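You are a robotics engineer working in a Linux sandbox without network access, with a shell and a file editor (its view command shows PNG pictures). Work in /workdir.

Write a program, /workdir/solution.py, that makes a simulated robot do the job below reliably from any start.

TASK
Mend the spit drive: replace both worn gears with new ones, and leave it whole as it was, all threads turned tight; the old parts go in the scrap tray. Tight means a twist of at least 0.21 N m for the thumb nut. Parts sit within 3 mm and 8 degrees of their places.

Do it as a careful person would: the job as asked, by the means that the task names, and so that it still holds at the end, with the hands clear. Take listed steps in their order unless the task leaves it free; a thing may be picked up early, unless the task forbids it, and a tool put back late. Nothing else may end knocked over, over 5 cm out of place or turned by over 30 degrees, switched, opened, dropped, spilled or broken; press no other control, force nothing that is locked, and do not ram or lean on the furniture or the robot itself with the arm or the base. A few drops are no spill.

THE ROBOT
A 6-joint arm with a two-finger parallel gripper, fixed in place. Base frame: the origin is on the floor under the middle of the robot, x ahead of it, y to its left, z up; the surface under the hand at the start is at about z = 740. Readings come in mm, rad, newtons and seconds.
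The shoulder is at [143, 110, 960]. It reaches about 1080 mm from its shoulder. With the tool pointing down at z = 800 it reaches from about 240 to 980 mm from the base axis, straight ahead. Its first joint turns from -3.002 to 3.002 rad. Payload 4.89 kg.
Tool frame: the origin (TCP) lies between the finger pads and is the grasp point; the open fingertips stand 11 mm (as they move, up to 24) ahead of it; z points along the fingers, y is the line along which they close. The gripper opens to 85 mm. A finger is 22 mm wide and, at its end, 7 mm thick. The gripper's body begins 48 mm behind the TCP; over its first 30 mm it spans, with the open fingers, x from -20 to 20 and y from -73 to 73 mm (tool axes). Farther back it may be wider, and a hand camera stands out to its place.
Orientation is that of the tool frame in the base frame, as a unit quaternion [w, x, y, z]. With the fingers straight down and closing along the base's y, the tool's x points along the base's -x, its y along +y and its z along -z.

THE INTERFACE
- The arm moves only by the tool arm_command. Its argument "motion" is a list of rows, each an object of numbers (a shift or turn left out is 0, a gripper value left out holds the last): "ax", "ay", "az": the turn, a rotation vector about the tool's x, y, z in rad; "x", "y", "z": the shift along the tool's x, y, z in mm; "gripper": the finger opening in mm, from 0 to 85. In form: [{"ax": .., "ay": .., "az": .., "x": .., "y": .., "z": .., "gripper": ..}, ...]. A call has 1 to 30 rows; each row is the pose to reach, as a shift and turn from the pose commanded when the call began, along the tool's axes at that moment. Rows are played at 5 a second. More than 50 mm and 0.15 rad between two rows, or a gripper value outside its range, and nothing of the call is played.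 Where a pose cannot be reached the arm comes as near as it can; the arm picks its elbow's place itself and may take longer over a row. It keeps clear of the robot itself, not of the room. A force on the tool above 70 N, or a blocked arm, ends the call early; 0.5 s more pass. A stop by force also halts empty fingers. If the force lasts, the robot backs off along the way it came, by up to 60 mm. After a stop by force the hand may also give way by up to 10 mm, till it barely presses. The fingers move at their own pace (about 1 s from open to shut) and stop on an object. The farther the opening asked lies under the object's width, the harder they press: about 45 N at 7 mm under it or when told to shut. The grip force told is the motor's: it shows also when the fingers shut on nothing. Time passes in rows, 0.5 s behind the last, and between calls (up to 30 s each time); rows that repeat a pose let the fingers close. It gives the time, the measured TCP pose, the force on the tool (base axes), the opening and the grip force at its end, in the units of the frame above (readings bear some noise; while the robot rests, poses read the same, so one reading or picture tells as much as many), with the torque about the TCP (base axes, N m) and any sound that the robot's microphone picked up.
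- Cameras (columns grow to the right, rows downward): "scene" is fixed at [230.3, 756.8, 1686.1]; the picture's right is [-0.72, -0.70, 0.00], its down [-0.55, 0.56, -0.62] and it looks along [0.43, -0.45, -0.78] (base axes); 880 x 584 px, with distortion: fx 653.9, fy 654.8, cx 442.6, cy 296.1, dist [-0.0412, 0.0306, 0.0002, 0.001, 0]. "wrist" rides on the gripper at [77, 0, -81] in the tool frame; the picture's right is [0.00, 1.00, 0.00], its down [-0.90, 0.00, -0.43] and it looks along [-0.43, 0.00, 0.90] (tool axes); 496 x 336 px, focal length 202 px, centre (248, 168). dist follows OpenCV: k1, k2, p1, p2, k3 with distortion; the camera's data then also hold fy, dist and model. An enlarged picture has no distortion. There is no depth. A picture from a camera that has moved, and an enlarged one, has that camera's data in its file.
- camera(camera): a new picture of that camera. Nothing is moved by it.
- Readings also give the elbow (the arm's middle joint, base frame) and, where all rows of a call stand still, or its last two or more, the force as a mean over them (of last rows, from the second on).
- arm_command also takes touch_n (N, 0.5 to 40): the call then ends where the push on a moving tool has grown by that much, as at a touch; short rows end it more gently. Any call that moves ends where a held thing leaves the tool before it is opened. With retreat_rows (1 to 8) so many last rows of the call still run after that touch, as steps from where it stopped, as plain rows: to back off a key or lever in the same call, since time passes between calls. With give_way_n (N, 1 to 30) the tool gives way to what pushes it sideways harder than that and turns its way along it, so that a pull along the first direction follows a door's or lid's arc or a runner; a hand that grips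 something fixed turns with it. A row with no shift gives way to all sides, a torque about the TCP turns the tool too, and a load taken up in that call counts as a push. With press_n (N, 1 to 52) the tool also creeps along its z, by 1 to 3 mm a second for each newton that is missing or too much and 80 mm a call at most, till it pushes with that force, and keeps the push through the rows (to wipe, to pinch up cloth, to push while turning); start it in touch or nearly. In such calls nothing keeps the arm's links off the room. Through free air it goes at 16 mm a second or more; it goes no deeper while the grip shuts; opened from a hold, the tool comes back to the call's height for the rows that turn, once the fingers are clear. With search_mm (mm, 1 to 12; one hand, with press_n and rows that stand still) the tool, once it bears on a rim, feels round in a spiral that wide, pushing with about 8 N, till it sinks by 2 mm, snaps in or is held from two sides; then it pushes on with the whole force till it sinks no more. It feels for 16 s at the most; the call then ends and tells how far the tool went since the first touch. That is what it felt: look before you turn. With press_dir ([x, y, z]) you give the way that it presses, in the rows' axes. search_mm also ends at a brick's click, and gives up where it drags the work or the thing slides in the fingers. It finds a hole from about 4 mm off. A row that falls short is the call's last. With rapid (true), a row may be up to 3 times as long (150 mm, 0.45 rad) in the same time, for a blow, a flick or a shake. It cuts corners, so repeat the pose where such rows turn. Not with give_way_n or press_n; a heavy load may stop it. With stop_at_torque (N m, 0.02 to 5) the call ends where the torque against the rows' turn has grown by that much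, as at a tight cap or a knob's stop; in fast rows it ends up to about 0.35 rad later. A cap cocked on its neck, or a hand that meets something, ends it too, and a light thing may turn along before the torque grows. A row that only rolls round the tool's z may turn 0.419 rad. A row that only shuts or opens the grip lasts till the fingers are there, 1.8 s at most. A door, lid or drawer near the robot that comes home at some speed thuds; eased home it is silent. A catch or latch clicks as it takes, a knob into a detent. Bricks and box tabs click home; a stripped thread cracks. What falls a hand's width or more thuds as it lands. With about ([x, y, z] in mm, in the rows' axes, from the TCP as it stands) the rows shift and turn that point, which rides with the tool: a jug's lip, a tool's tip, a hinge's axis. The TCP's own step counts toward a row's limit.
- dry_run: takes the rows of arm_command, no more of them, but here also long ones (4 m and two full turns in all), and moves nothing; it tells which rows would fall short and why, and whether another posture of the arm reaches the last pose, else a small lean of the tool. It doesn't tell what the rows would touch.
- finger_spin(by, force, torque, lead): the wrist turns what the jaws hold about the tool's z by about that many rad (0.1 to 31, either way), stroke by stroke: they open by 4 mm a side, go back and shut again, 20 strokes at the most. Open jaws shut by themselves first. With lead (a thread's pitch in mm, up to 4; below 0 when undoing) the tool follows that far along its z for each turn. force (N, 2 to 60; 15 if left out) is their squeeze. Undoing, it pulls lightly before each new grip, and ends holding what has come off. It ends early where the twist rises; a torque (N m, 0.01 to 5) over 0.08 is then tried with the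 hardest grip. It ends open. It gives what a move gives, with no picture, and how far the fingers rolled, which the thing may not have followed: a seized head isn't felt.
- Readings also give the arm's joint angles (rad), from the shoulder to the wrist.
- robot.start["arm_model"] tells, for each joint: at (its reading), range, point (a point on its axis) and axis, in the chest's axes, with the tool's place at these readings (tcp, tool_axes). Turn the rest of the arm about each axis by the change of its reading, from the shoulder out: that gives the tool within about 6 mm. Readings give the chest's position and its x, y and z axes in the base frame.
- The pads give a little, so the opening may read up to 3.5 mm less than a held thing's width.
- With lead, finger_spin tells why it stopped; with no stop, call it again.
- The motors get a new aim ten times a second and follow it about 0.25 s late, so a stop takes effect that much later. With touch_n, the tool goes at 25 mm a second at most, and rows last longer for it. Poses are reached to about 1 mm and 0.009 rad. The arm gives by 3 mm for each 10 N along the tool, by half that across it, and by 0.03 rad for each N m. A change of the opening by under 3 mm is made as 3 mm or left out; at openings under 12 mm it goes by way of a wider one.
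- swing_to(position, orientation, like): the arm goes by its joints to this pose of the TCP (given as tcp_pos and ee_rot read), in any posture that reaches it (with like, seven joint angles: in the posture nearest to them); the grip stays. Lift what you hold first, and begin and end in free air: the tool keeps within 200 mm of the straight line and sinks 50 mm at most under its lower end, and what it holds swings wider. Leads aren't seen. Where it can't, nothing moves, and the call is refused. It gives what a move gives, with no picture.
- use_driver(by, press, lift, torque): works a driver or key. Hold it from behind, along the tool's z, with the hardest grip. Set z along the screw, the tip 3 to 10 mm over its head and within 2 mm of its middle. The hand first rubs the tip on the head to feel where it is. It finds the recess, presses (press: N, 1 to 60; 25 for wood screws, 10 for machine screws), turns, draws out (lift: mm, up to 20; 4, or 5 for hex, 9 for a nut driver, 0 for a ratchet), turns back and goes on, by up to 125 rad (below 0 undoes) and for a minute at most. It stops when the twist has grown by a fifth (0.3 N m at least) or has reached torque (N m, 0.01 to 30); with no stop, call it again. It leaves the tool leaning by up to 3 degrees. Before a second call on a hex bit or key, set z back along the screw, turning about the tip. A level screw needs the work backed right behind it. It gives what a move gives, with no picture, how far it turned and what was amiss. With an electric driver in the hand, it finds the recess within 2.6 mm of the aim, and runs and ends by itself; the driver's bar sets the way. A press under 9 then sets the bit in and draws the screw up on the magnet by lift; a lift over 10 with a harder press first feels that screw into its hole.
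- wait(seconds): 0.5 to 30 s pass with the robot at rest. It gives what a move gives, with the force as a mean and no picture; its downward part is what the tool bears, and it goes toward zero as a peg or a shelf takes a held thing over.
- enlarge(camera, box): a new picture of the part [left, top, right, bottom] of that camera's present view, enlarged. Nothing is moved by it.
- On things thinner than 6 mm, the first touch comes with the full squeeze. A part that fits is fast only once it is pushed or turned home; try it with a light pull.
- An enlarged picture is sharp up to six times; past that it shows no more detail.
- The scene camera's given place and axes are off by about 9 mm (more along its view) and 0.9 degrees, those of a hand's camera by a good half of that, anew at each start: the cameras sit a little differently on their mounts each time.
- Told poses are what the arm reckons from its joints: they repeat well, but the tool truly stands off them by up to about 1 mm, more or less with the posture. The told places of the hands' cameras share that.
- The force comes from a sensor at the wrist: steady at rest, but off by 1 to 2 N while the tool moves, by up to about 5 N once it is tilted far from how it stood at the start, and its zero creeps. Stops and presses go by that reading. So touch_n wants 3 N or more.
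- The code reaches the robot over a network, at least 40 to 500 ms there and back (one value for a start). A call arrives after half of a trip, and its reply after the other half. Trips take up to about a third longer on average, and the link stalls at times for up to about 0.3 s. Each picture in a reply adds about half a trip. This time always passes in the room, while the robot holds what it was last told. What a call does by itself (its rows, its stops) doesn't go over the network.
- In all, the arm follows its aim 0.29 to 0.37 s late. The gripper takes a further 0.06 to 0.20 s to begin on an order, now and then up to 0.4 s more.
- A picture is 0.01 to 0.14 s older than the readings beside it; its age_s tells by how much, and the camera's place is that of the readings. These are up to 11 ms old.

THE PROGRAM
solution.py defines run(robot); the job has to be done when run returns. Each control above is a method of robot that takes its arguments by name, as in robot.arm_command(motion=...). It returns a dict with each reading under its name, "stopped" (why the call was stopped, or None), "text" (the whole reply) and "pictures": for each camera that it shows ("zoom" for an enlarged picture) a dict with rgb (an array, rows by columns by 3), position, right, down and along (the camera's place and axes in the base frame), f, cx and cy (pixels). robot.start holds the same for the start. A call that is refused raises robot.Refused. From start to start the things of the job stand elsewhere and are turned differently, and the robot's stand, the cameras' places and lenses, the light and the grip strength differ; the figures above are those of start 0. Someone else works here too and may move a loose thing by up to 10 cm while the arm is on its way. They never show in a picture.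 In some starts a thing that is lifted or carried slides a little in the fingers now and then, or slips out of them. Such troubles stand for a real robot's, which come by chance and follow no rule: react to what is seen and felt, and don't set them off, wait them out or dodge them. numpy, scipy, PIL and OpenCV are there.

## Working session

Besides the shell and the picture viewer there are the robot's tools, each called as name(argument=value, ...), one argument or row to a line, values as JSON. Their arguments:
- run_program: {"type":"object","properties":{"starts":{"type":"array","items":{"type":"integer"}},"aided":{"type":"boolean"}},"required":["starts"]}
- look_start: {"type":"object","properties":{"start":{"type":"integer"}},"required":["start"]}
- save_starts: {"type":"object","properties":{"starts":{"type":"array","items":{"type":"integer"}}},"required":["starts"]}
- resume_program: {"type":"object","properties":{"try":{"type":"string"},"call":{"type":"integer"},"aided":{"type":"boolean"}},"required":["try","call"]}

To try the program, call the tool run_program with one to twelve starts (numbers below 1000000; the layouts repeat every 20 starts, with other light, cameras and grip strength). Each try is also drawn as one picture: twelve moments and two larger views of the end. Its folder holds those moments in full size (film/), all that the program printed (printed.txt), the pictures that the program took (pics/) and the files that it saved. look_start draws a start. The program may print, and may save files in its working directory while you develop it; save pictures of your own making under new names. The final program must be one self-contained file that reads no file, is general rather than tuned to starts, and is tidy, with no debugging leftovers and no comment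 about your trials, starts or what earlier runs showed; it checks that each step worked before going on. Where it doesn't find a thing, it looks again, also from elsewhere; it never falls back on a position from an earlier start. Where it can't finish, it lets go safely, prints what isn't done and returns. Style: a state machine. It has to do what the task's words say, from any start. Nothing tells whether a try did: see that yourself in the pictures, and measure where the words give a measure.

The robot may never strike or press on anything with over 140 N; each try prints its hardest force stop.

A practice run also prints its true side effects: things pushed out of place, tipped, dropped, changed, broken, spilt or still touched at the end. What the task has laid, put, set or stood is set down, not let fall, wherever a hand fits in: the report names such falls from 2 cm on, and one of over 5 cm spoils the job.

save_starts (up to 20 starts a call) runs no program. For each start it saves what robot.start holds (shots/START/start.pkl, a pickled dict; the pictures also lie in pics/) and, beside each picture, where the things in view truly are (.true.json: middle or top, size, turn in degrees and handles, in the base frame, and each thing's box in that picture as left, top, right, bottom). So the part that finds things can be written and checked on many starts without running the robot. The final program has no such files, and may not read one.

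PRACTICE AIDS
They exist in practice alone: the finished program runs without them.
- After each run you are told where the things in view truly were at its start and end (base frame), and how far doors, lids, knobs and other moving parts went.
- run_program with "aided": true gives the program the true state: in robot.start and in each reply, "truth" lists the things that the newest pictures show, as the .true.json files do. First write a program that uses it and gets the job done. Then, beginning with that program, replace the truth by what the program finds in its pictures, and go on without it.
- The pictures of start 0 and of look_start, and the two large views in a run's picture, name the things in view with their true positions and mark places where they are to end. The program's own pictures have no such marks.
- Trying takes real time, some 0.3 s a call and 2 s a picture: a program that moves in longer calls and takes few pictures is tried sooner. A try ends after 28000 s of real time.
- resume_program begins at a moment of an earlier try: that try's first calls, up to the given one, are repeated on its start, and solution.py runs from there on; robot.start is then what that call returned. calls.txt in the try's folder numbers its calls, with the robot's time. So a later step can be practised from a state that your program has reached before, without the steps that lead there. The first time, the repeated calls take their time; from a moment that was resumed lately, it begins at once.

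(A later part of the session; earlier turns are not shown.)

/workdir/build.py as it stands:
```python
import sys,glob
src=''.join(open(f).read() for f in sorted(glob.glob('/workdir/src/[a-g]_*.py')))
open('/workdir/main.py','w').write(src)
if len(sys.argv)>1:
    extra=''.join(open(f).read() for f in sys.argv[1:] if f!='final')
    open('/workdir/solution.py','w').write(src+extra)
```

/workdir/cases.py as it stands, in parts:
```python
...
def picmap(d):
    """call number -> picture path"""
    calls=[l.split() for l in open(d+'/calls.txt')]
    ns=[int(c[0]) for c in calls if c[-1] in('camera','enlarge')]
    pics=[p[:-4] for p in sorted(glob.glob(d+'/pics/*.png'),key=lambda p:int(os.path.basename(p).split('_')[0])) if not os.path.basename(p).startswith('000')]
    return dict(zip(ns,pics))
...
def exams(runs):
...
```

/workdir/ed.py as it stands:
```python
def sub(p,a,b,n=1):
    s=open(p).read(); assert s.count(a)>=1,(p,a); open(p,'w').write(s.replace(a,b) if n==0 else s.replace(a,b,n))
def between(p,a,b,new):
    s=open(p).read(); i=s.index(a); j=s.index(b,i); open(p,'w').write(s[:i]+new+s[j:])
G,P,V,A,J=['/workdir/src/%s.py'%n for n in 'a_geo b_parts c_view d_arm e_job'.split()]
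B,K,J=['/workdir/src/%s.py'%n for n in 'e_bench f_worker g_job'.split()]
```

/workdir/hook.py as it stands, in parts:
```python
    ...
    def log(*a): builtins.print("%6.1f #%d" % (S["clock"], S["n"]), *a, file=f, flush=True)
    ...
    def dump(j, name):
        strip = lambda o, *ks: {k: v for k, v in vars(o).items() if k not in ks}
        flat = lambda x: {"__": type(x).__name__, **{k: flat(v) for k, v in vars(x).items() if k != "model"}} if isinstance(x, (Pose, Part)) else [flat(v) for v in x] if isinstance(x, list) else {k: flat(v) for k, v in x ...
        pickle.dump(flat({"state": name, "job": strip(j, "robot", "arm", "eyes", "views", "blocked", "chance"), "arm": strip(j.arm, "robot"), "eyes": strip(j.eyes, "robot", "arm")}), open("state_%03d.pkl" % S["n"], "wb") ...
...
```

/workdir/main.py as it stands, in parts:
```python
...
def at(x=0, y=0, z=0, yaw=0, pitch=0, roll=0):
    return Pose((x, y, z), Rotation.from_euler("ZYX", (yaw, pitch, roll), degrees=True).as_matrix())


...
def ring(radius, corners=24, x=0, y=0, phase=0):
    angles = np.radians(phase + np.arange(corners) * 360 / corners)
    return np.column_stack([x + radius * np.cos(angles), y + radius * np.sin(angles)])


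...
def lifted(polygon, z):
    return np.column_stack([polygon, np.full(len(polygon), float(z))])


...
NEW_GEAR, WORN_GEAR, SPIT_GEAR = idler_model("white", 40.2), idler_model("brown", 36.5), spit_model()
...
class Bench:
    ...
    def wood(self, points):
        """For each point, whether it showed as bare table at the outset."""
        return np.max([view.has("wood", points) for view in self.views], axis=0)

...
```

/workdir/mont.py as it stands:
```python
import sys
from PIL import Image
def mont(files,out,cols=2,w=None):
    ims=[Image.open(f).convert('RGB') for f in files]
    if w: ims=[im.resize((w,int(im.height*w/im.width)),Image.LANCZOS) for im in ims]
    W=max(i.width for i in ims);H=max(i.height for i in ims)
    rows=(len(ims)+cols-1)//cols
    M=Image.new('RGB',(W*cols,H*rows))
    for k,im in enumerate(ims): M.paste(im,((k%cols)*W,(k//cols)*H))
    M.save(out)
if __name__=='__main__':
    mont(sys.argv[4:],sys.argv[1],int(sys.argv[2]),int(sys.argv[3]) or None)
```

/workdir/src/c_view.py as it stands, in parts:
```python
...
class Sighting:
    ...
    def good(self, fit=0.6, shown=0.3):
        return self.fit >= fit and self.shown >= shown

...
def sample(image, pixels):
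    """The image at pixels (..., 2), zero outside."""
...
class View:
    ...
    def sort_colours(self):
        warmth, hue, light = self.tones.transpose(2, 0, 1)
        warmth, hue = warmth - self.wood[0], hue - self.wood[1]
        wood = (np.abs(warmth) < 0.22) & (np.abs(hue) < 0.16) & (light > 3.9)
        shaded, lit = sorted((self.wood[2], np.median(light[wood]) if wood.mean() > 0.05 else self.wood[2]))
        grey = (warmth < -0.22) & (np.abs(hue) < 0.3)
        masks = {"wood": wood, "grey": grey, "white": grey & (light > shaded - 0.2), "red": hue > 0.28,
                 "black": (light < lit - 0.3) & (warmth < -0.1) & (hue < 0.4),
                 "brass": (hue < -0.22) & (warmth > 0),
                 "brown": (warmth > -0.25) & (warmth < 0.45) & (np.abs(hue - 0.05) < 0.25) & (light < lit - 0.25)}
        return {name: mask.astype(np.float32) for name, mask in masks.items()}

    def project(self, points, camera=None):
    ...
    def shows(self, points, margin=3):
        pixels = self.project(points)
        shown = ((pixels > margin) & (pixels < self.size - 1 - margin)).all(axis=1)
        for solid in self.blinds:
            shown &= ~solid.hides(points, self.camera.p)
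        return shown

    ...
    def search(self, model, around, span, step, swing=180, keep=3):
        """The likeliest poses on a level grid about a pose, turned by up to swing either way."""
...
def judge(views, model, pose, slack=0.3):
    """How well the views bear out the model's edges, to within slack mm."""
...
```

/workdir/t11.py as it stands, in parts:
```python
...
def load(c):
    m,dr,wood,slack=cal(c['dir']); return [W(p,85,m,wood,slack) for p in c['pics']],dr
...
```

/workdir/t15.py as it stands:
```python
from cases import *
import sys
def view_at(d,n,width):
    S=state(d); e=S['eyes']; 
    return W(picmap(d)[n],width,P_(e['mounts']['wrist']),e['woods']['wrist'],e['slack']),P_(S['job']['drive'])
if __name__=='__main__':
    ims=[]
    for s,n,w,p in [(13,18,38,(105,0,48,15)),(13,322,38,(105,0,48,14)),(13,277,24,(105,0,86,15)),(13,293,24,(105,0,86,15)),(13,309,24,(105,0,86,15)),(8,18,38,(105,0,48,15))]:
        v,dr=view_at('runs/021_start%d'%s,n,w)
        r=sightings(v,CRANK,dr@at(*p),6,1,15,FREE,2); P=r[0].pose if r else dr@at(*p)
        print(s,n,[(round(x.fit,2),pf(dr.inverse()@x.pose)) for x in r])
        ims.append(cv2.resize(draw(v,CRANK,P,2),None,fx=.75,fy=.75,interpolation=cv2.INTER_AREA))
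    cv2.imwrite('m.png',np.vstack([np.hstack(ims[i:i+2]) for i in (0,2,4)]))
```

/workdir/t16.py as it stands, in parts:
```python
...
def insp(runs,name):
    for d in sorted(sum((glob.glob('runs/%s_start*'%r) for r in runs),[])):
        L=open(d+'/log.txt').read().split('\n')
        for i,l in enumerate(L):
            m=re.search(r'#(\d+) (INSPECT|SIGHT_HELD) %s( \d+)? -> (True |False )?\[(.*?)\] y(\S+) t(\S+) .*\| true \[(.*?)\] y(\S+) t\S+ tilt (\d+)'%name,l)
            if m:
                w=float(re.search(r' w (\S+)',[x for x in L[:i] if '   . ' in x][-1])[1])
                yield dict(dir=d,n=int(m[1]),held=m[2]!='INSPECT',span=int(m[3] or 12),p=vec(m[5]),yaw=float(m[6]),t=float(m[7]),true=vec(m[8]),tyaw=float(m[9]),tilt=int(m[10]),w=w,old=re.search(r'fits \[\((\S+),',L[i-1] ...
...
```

```bash
cd /workdir && python3 - <<'EOF'
from cases import *
from mont import mont
fs=[]
for s,t in ((25,445),(26,325),(29,307),(30,391),(21,562),(31,415)):
    d='runs/022_start%d'%s; pm=picmap(d)
    ex=[c for c in exams(['022']) if c['dir']==d and c['name']=='worn gear']
    print(s,[(c['n'],c['tilt'],c['got']) for c in ex])
    n=[int(re.search(r'#(\d+)',l)[1]) for l in open(d+'/log.txt') if 'SPOTS worn' in l][0]
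    fs+= [p+'.png' for p in (ex[0]['pics'][:1] if ex else [pm[n]])]
mont(fs,'m.png',3,620)
EOF
```

```text
25 []
26 [(124, 102, 'False'), (172, 102, 'False')]
29 []
30 []
21 [(247, 48, 'False')]
31 []
```

```bash
cd /workdir && python3 - <<'EOF'
from cases import *
from mont import mont
fs=[]
for s,t in ((25,445),(26,325),(29,307),(30,391),(21,562),(31,415)):
    d='runs/022_start%d'%s; pm=picmap(d)
    n=[int(re.search(r'#(\d+)',l)[1]) for l in open(d+'/log.txt') if 'SPOTS worn' in l][0]
    im=cv2.imread(pm[n]+'.png'); fs.append(cv2.resize(im[40:280,70:430],None,fx=1.8,fy=1.8,interpolation=cv2.INTER_CUBIC))
    print(s,n,[l[:200] for l in open(d+'/log.txt') if 'DROP worn' in l or 'slipped' in l])
cv2.imwrite('m.png',np.vstack([np.hstack(fs[:3]),np.hstack(fs[3:])]))
EOF
```

```text
25 208 [' 442.1 #202 DROP worn gear [22.  -7.8 83. ] y16.7 t0.0\n']
26 120 [' 322.0 #114 DROP worn gear [105.9 -10.8  85.6] y17.3 t0.0\n']
29 120 [' 304.9 #114 DROP worn gear [247.  -28.6 105. ] y21.0 t0.0\n']
30 161 [' 388.1 #155 DROP worn gear [22.  -7.7 83. ] y16.7 t0.0\n']
21 243 [' 559.0 #237 DROP worn gear [22.1 -8.  83. ] y16.7 t0.0\n']
31 179 [' 415.2 #175 PRINT Setback while trying to put the worn gears in the tray: the held part slipped out\n']
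```

View /workdir/m.png

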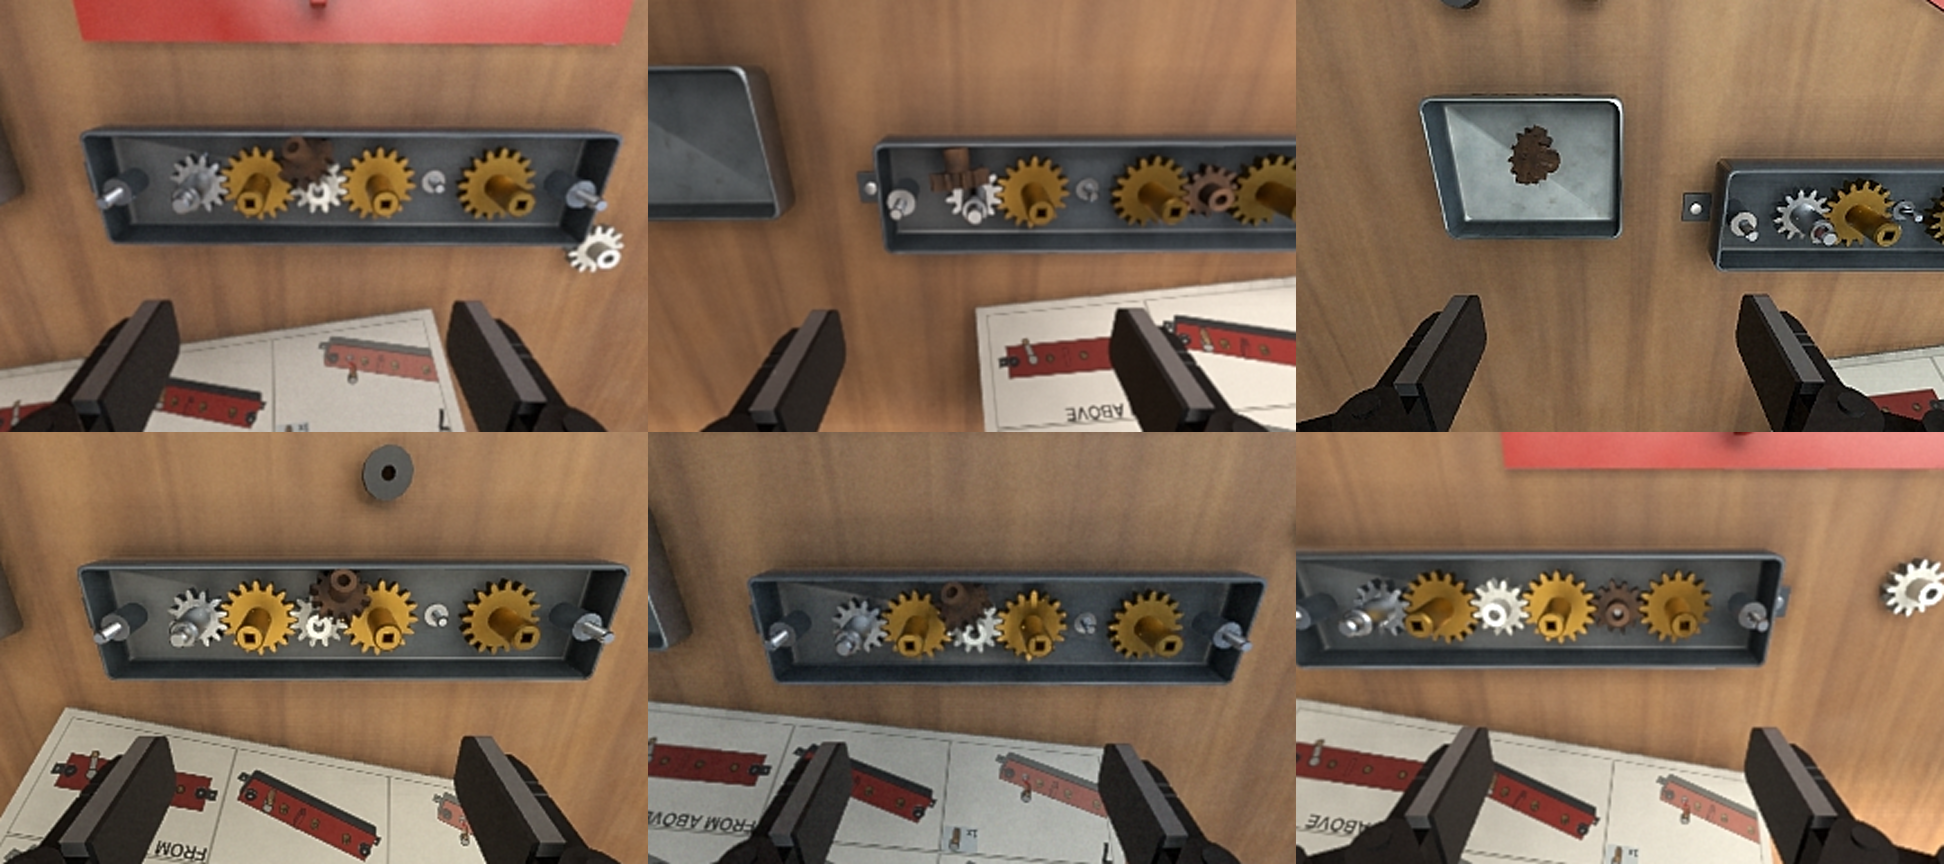

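```bash
cd /workdir && cat > t18.py <<'EOF'
from t16 import *
np.set_printoptions(precision=2)
import matplotlib
EOF
cat > t18.py <<'EOF'
from t16 import *
np.set_printoptions(precision=2)
R={}
for c in insp(['021','022'],'worn gear'):
    v,dr=view_at(c['dir'],c['n'],c['w']); P=dr@at(*c['p'],c['yaw'])
    if not judge([v],WORN_GEAR,P).good(.6): continue
    t=sample(v.tones,v.project(P(np.vstack([WORN_GEAR.probes[0][1],lifted(ring(6,8),24),lifted(ring(8,8),17)]))))-v.wood
    R.setdefault(c['dir'][-2:],[]).append((t,v.wood))
for k,a in R.items():
    t=np.vstack([x[0] for x in a]); print(k,len(a),'wood',a[0][1],'warm',np.percentile(t[:,0],[10,50,90]),'hue',np.percentile(t[:,1],[10,50,90]),'light',np.percentile(t[:,2],[10,50,90]))
EOF
python3 t18.py
```

```text
t0 6 wood [ 0.48 -0.05  4.89] warm [-0.19 -0.1   0.01] hue [0.05 0.06 0.09] light [-1.02 -0.63 -0.47]
13 6 wood [0.52 0.02 4.7 ] warm [-0.19 -0.09  0.01] hue [0.05 0.07 0.1 ] light [-0.94 -0.53 -0.38]
16 6 wood [ 0.7  -0.06  4.78] warm [-0.16 -0.07  0.03] hue [0.04 0.07 0.09] light [-1.13 -0.71 -0.55]
17 4 wood [ 0.49 -0.04  4.71] warm [-0.23 -0.14 -0.04] hue [0.04 0.07 0.1 ] light [-0.92 -0.46 -0.3 ]
18 6 wood [ 0.52 -0.01  4.91] warm [-0.17 -0.08  0.02] hue [0.04 0.07 0.09] light [-1.11 -0.7  -0.53]
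19 4 wood [ 0.5  -0.02  5.08] warm [-0.19 -0.1  -0.  ] hue [0.07 0.08 0.11] light [-1.03 -0.59 -0.44]
t3 4 wood [ 0.49 -0.04  4.84] warm [-0.21 -0.13 -0.02] hue [0.05 0.07 0.09] light [-1.12 -0.65 -0.51]
t8 6 wood [ 0.64 -0.03  4.97] warm [-0.17 -0.07  0.03] hue [0.05 0.08 0.11] light [-1.05 -0.64 -0.49]
21 3 wood [ 0.49 -0.03  4.79] warm [-0.22 -0.14 -0.02] hue [0.03 0.07 0.1 ] light [-1.07 -0.6  -0.41]
22 6 wood [ 0.54 -0.02  4.8 ] warm [-0.18 -0.1  -0.  ] hue [0.04 0.06 0.08] light [-1.06 -0.64 -0.5 ]
24 8 wood [ 0.54 -0.03  5.02] warm [-0.18 -0.06  0.04] hue [0.05 0.08 0.11] light [-1.39 -0.54 -0.36]
25 3 wood [ 0.57 -0.01  4.88] warm [-0.2  -0.12 -0.02] hue [0.05 0.08 0.11] light [-1.02 -0.59 -0.49]
26 1 wood [ 0.61 -0.    4.9 ] warm [-0.19 -0.13 -0.01] hue [0.05 0.07 0.09] light [-1.05 -0.52 -0.41]
27 6 wood [ 0.59 -0.    4.92] warm [-0.17 -0.07  0.03] hue [0.03 0.06 0.1 ] light [-1.13 -0.66 -0.51]
29 1 wood [ 0.51 -0.06  4.89] warm [-0.2  -0.13 -0.04] hue [0.04 0.07 0.09] light [-1.04 -0.6  -0.51]
30 3 wood [ 0.6  -0.06  4.96] warm [-0.19 -0.11  0.  ] hue [0.05 0.07 0.1 ] light [-1.07 -0.62 -0.46]
31 3 wood [ 0.57 -0.04  4.93] warm [-0.19 -0.11  0.01] hue [0.05 0.07 0.1 ] light [-1.02 -0.68 -0.47]
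32 6 wood [ 0.64 -0.06  4.79] warm [-0.2  -0.11 -0.01] hue [0.05 0.07 0.09] light [-0.99 -0.53 -0.39]
```

```bash
cd /workdir && python3 - <<'EOF'
from ed import *
sub(V,'''"brown": (warmth > -0.25) & (warmth < 0.45) & (np.abs(hue - 0.05) < 0.25) & (light < lit - 0.25)}''','''"brown": (np.abs(warmth + 0.08) < 0.2) & (np.abs(hue - 0.11) < 0.085) & (light < lit - 0.22)}''')
EOF
python3 build.py; python3 - <<'EOF'
from t15 import *
fs=[]
for s,n in ((25,208),(26,120),(29,120),(30,161),(21,243),(31,179),(25,210),(26,124),(21,246)):
    d='runs/022_start%d'%s; pm=picmap(d); n=max(k for k in pm if k<=n)
    v,dr=view_at(d,n,85); im=v.rgb[...,::-1].copy(); m=v.colours['brown']>0; im[m]=(0.4*im[m]+(0,150,0)).astype('u1')
    fs.append(im)
cv2.imwrite('m.png',np.vstack([np.hstack(fs[i:i+3]) for i in (0,3,6)]))
EOF
```

```text
(no output)
```

View /workdir/m.png

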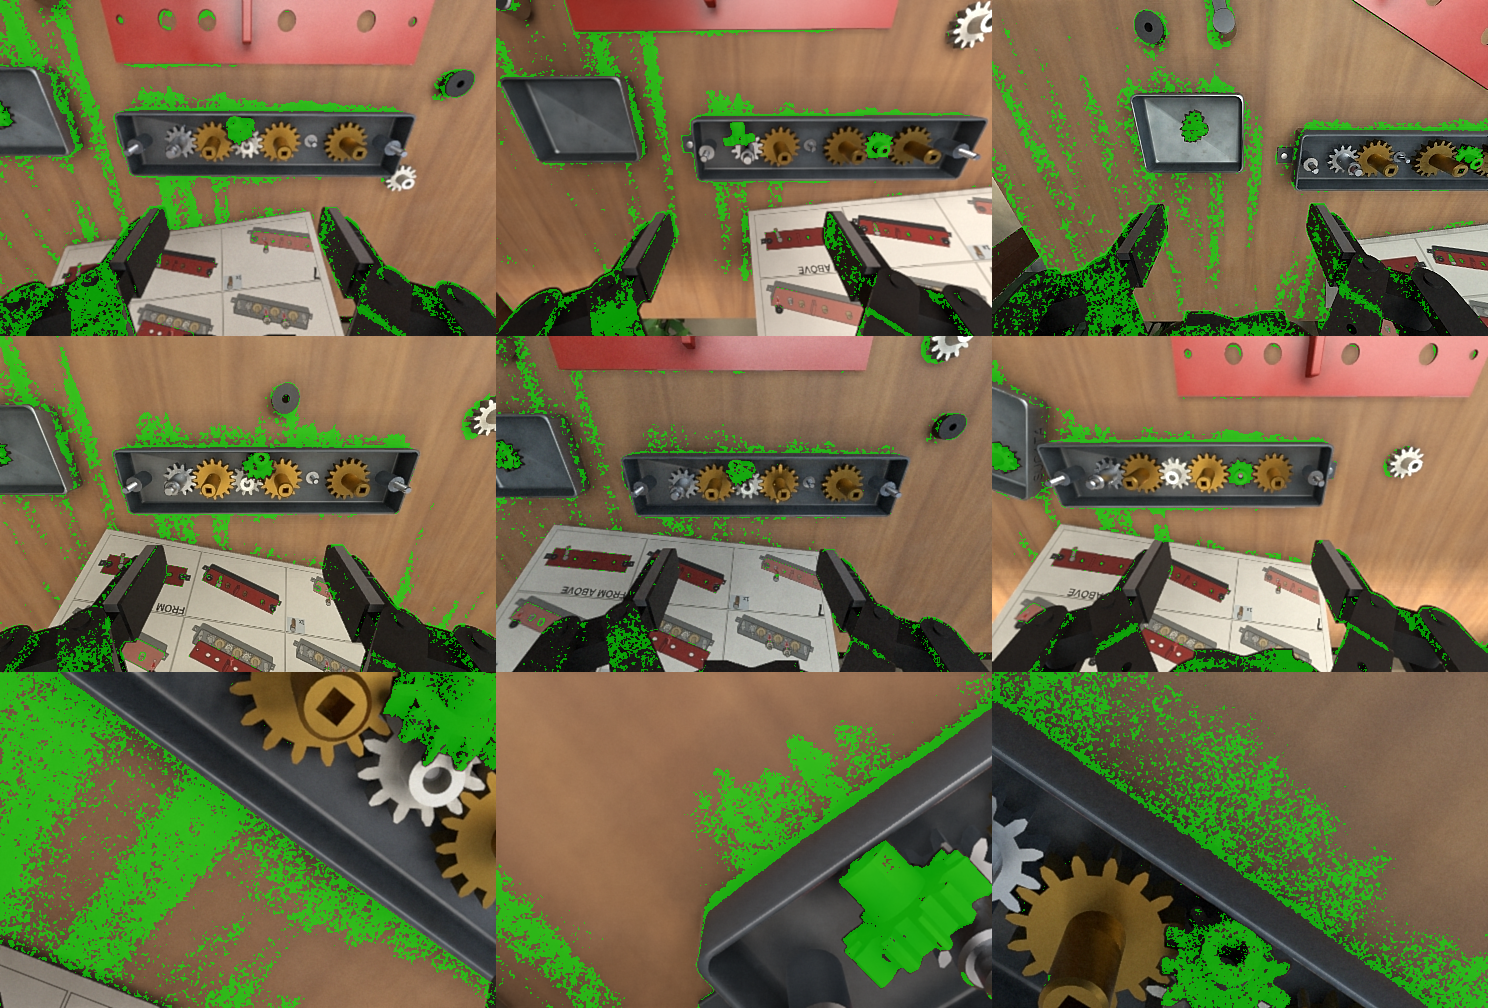

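```bash
cd /workdir && cat > t18.py <<'EOF'
from t16 import *
np.set_printoptions(precision=2)
pos=[];neg=[]
def rel(v):
    t=v.tones.copy(); w=v.colours['wood']>0; lit=max(v.wood[2],np.median(t[...,2][w]) if w.mean()>.05 else 0)
    return t-(v.wood[0],v.wood[1],lit)
for c in insp(['021','022'],'worn gear'):
    v,dr=view_at(c['dir'],c['n'],c['w']); P=dr@at(*c['p'],c['yaw'])
    if judge([v],WORN_GEAR,P).good(.6): pos.append(sample(rel(v),v.project(P(WORN_GEAR.probes[0][1]))))
for d in glob.glob('runs/022_start*'):
    ns=[int(re.search(r'#(\d+)',l)[1]) for l in open(d+'/log.txt') if 'SPOTS' in l][:6]
    for n in ns:
        v,dr=view_at(d,n,85); g=dr(np.array([(x,y,0) for x in range(-300,300,4) for y in range(-250,100,4) if abs(y)>50 or abs(x)>200])); g=g[v.shows(g)]
        neg.append(sample(rel(v),v.project(g)))
pickle.dump((pos,neg),open('brown.pkl','wb'))
EOF
python3 t18.py; python3 - <<'EOF'
import pickle,numpy as np
pos,neg=pickle.load(open('/workdir/brown.pkl','rb')); N=np.vstack(neg)
def ev(f,name):
    p=np.array([f(x).mean() for x in pos]); print(name,'pos min %.2f p5 %.2f med %.2f | neg %.4f max %.3f'%(p.min(),np.percentile(p,5),np.median(p),f(N).mean(),max(f(x).mean() for x in neg if len(x))))
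for h in (0.025,0.035,0.045):
  for l in (0.22,0.3,0.36):
    ev(lambda t:(abs(t[:,0]+.08)<.2)&(t[:,1]>h)&(t[:,1]<.2)&(t[:,2]<-l),(h,l))
for k,c in ((.1,.08),(.1,.09),(.1,.1),(.2,.12),(.2,.135),(.15,.11)):
    ev(lambda t:(abs(t[:,0]+.1)<.2)&(t[:,1]>.025)&(t[:,1]<.2)&(t[:,1]-k*t[:,2]>c)&(t[:,2]<-.22),('j',k,c))
for k,m,c in ((.15,.2,.13),(.15,.3,.14),(.1,.3,.115)):
    ev(lambda t:(abs(t[:,0]+.1)<.2)&(t[:,1]>.025)&(t[:,1]<.2)&(t[:,1]-k*t[:,2]-m*t[:,0]>c)&(t[:,2]<-.22),('w',k,m,c))
EOF
```

```text
(0.025, 0.22) pos min 0.79 p5 0.92 med 1.00 | neg 0.0667 max 0.244
(0.025, 0.3) pos min 0.75 p5 0.92 med 1.00 | neg 0.0371 max 0.176
(0.025, 0.36) pos min 0.42 p5 0.84 med 1.00 | neg 0.0229 max 0.096
(0.035, 0.22) pos min 0.71 p5 0.83 med 0.96 | neg 0.0419 max 0.168
(0.035, 0.3) pos min 0.71 p5 0.83 med 0.96 | neg 0.0244 max 0.130
(0.035, 0.36) pos min 0.38 p5 0.79 med 0.96 | neg 0.0158 max 0.072
(0.045, 0.22) pos min 0.58 p5 0.71 med 0.96 | neg 0.0235 max 0.099
(0.045, 0.3) pos min 0.58 p5 0.71 med 0.96 | neg 0.0146 max 0.079
(0.045, 0.36) pos min 0.38 p5 0.67 med 0.94 | neg 0.0101 max 0.045
('j', 0.1, 0.08) pos min 0.79 p5 0.92 med 1.00 | neg 0.0260 max 0.114
('j', 0.1, 0.09) pos min 0.62 p5 0.84 med 0.96 | neg 0.0175 max 0.070
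('j', 0.1, 0.1) pos min 0.58 p5 0.83 med 0.96 | neg 0.0122 max 0.036
('j', 0.2, 0.12) pos min 0.75 p5 0.88 med 1.00 | neg 0.0222 max 0.098
('j', 0.2, 0.135) pos min 0.67 p5 0.83 med 0.98 | neg 0.0151 max 0.052
('j', 0.15, 0.11) pos min 0.71 p5 0.84 med 1.00 | neg 0.0171 max 0.064
('w', 0.15, 0.2, 0.13) pos min 0.71 p5 0.83 med 0.96 | neg 0.0148 max 0.036
('w', 0.15, 0.3, 0.14) pos min 0.71 p5 0.83 med 0.92 | neg 0.0144 max 0.034
('w', 0.1, 0.3, 0.115) pos min 0.71 p5 0.83 med 0.92 | neg 0.0154 max 0.035
```

```bash
cd /workdir; ls; wc -l src/*
```

```text
__pycache__
a.txt
b.txt
brown.pkl
build.py
cal.pkl
cases.py
cfg.py
dev.py
dims.py
dims2.py
dims3.py
dims4.py
drops.py
e1.py
ed.py
exp1.py
exp2.py
exp3.py
exp4.py
guesses.pkl
hook.py
lay.png
lay.py
lg.sh
m.png
m2.png
main.py
mont.py
offcal.py
ortho.py
pics
poses_crank.pkl
poses_gear.pkl
poses_nut.pkl
rect.py
rp.py
runs
shots
solution.py
src
src_bak018
src_bak019
start0
t1.py
t10.py
t11.py
t12.py
t13.py
t14.py
t15.py
t16.py
t17.py
t18.py
t2.py
t3.py
t4.py
t5.py
t6.py
t7.py
t8.py
t9.py
  180 src/a_geo.py
  215 src/b_parts.py
  371 src/c_view.py
  216 src/d_arm.py
  218 src/e_bench.py
  416 src/f_worker.py
  213 src/g_job.py
 1829 total
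```

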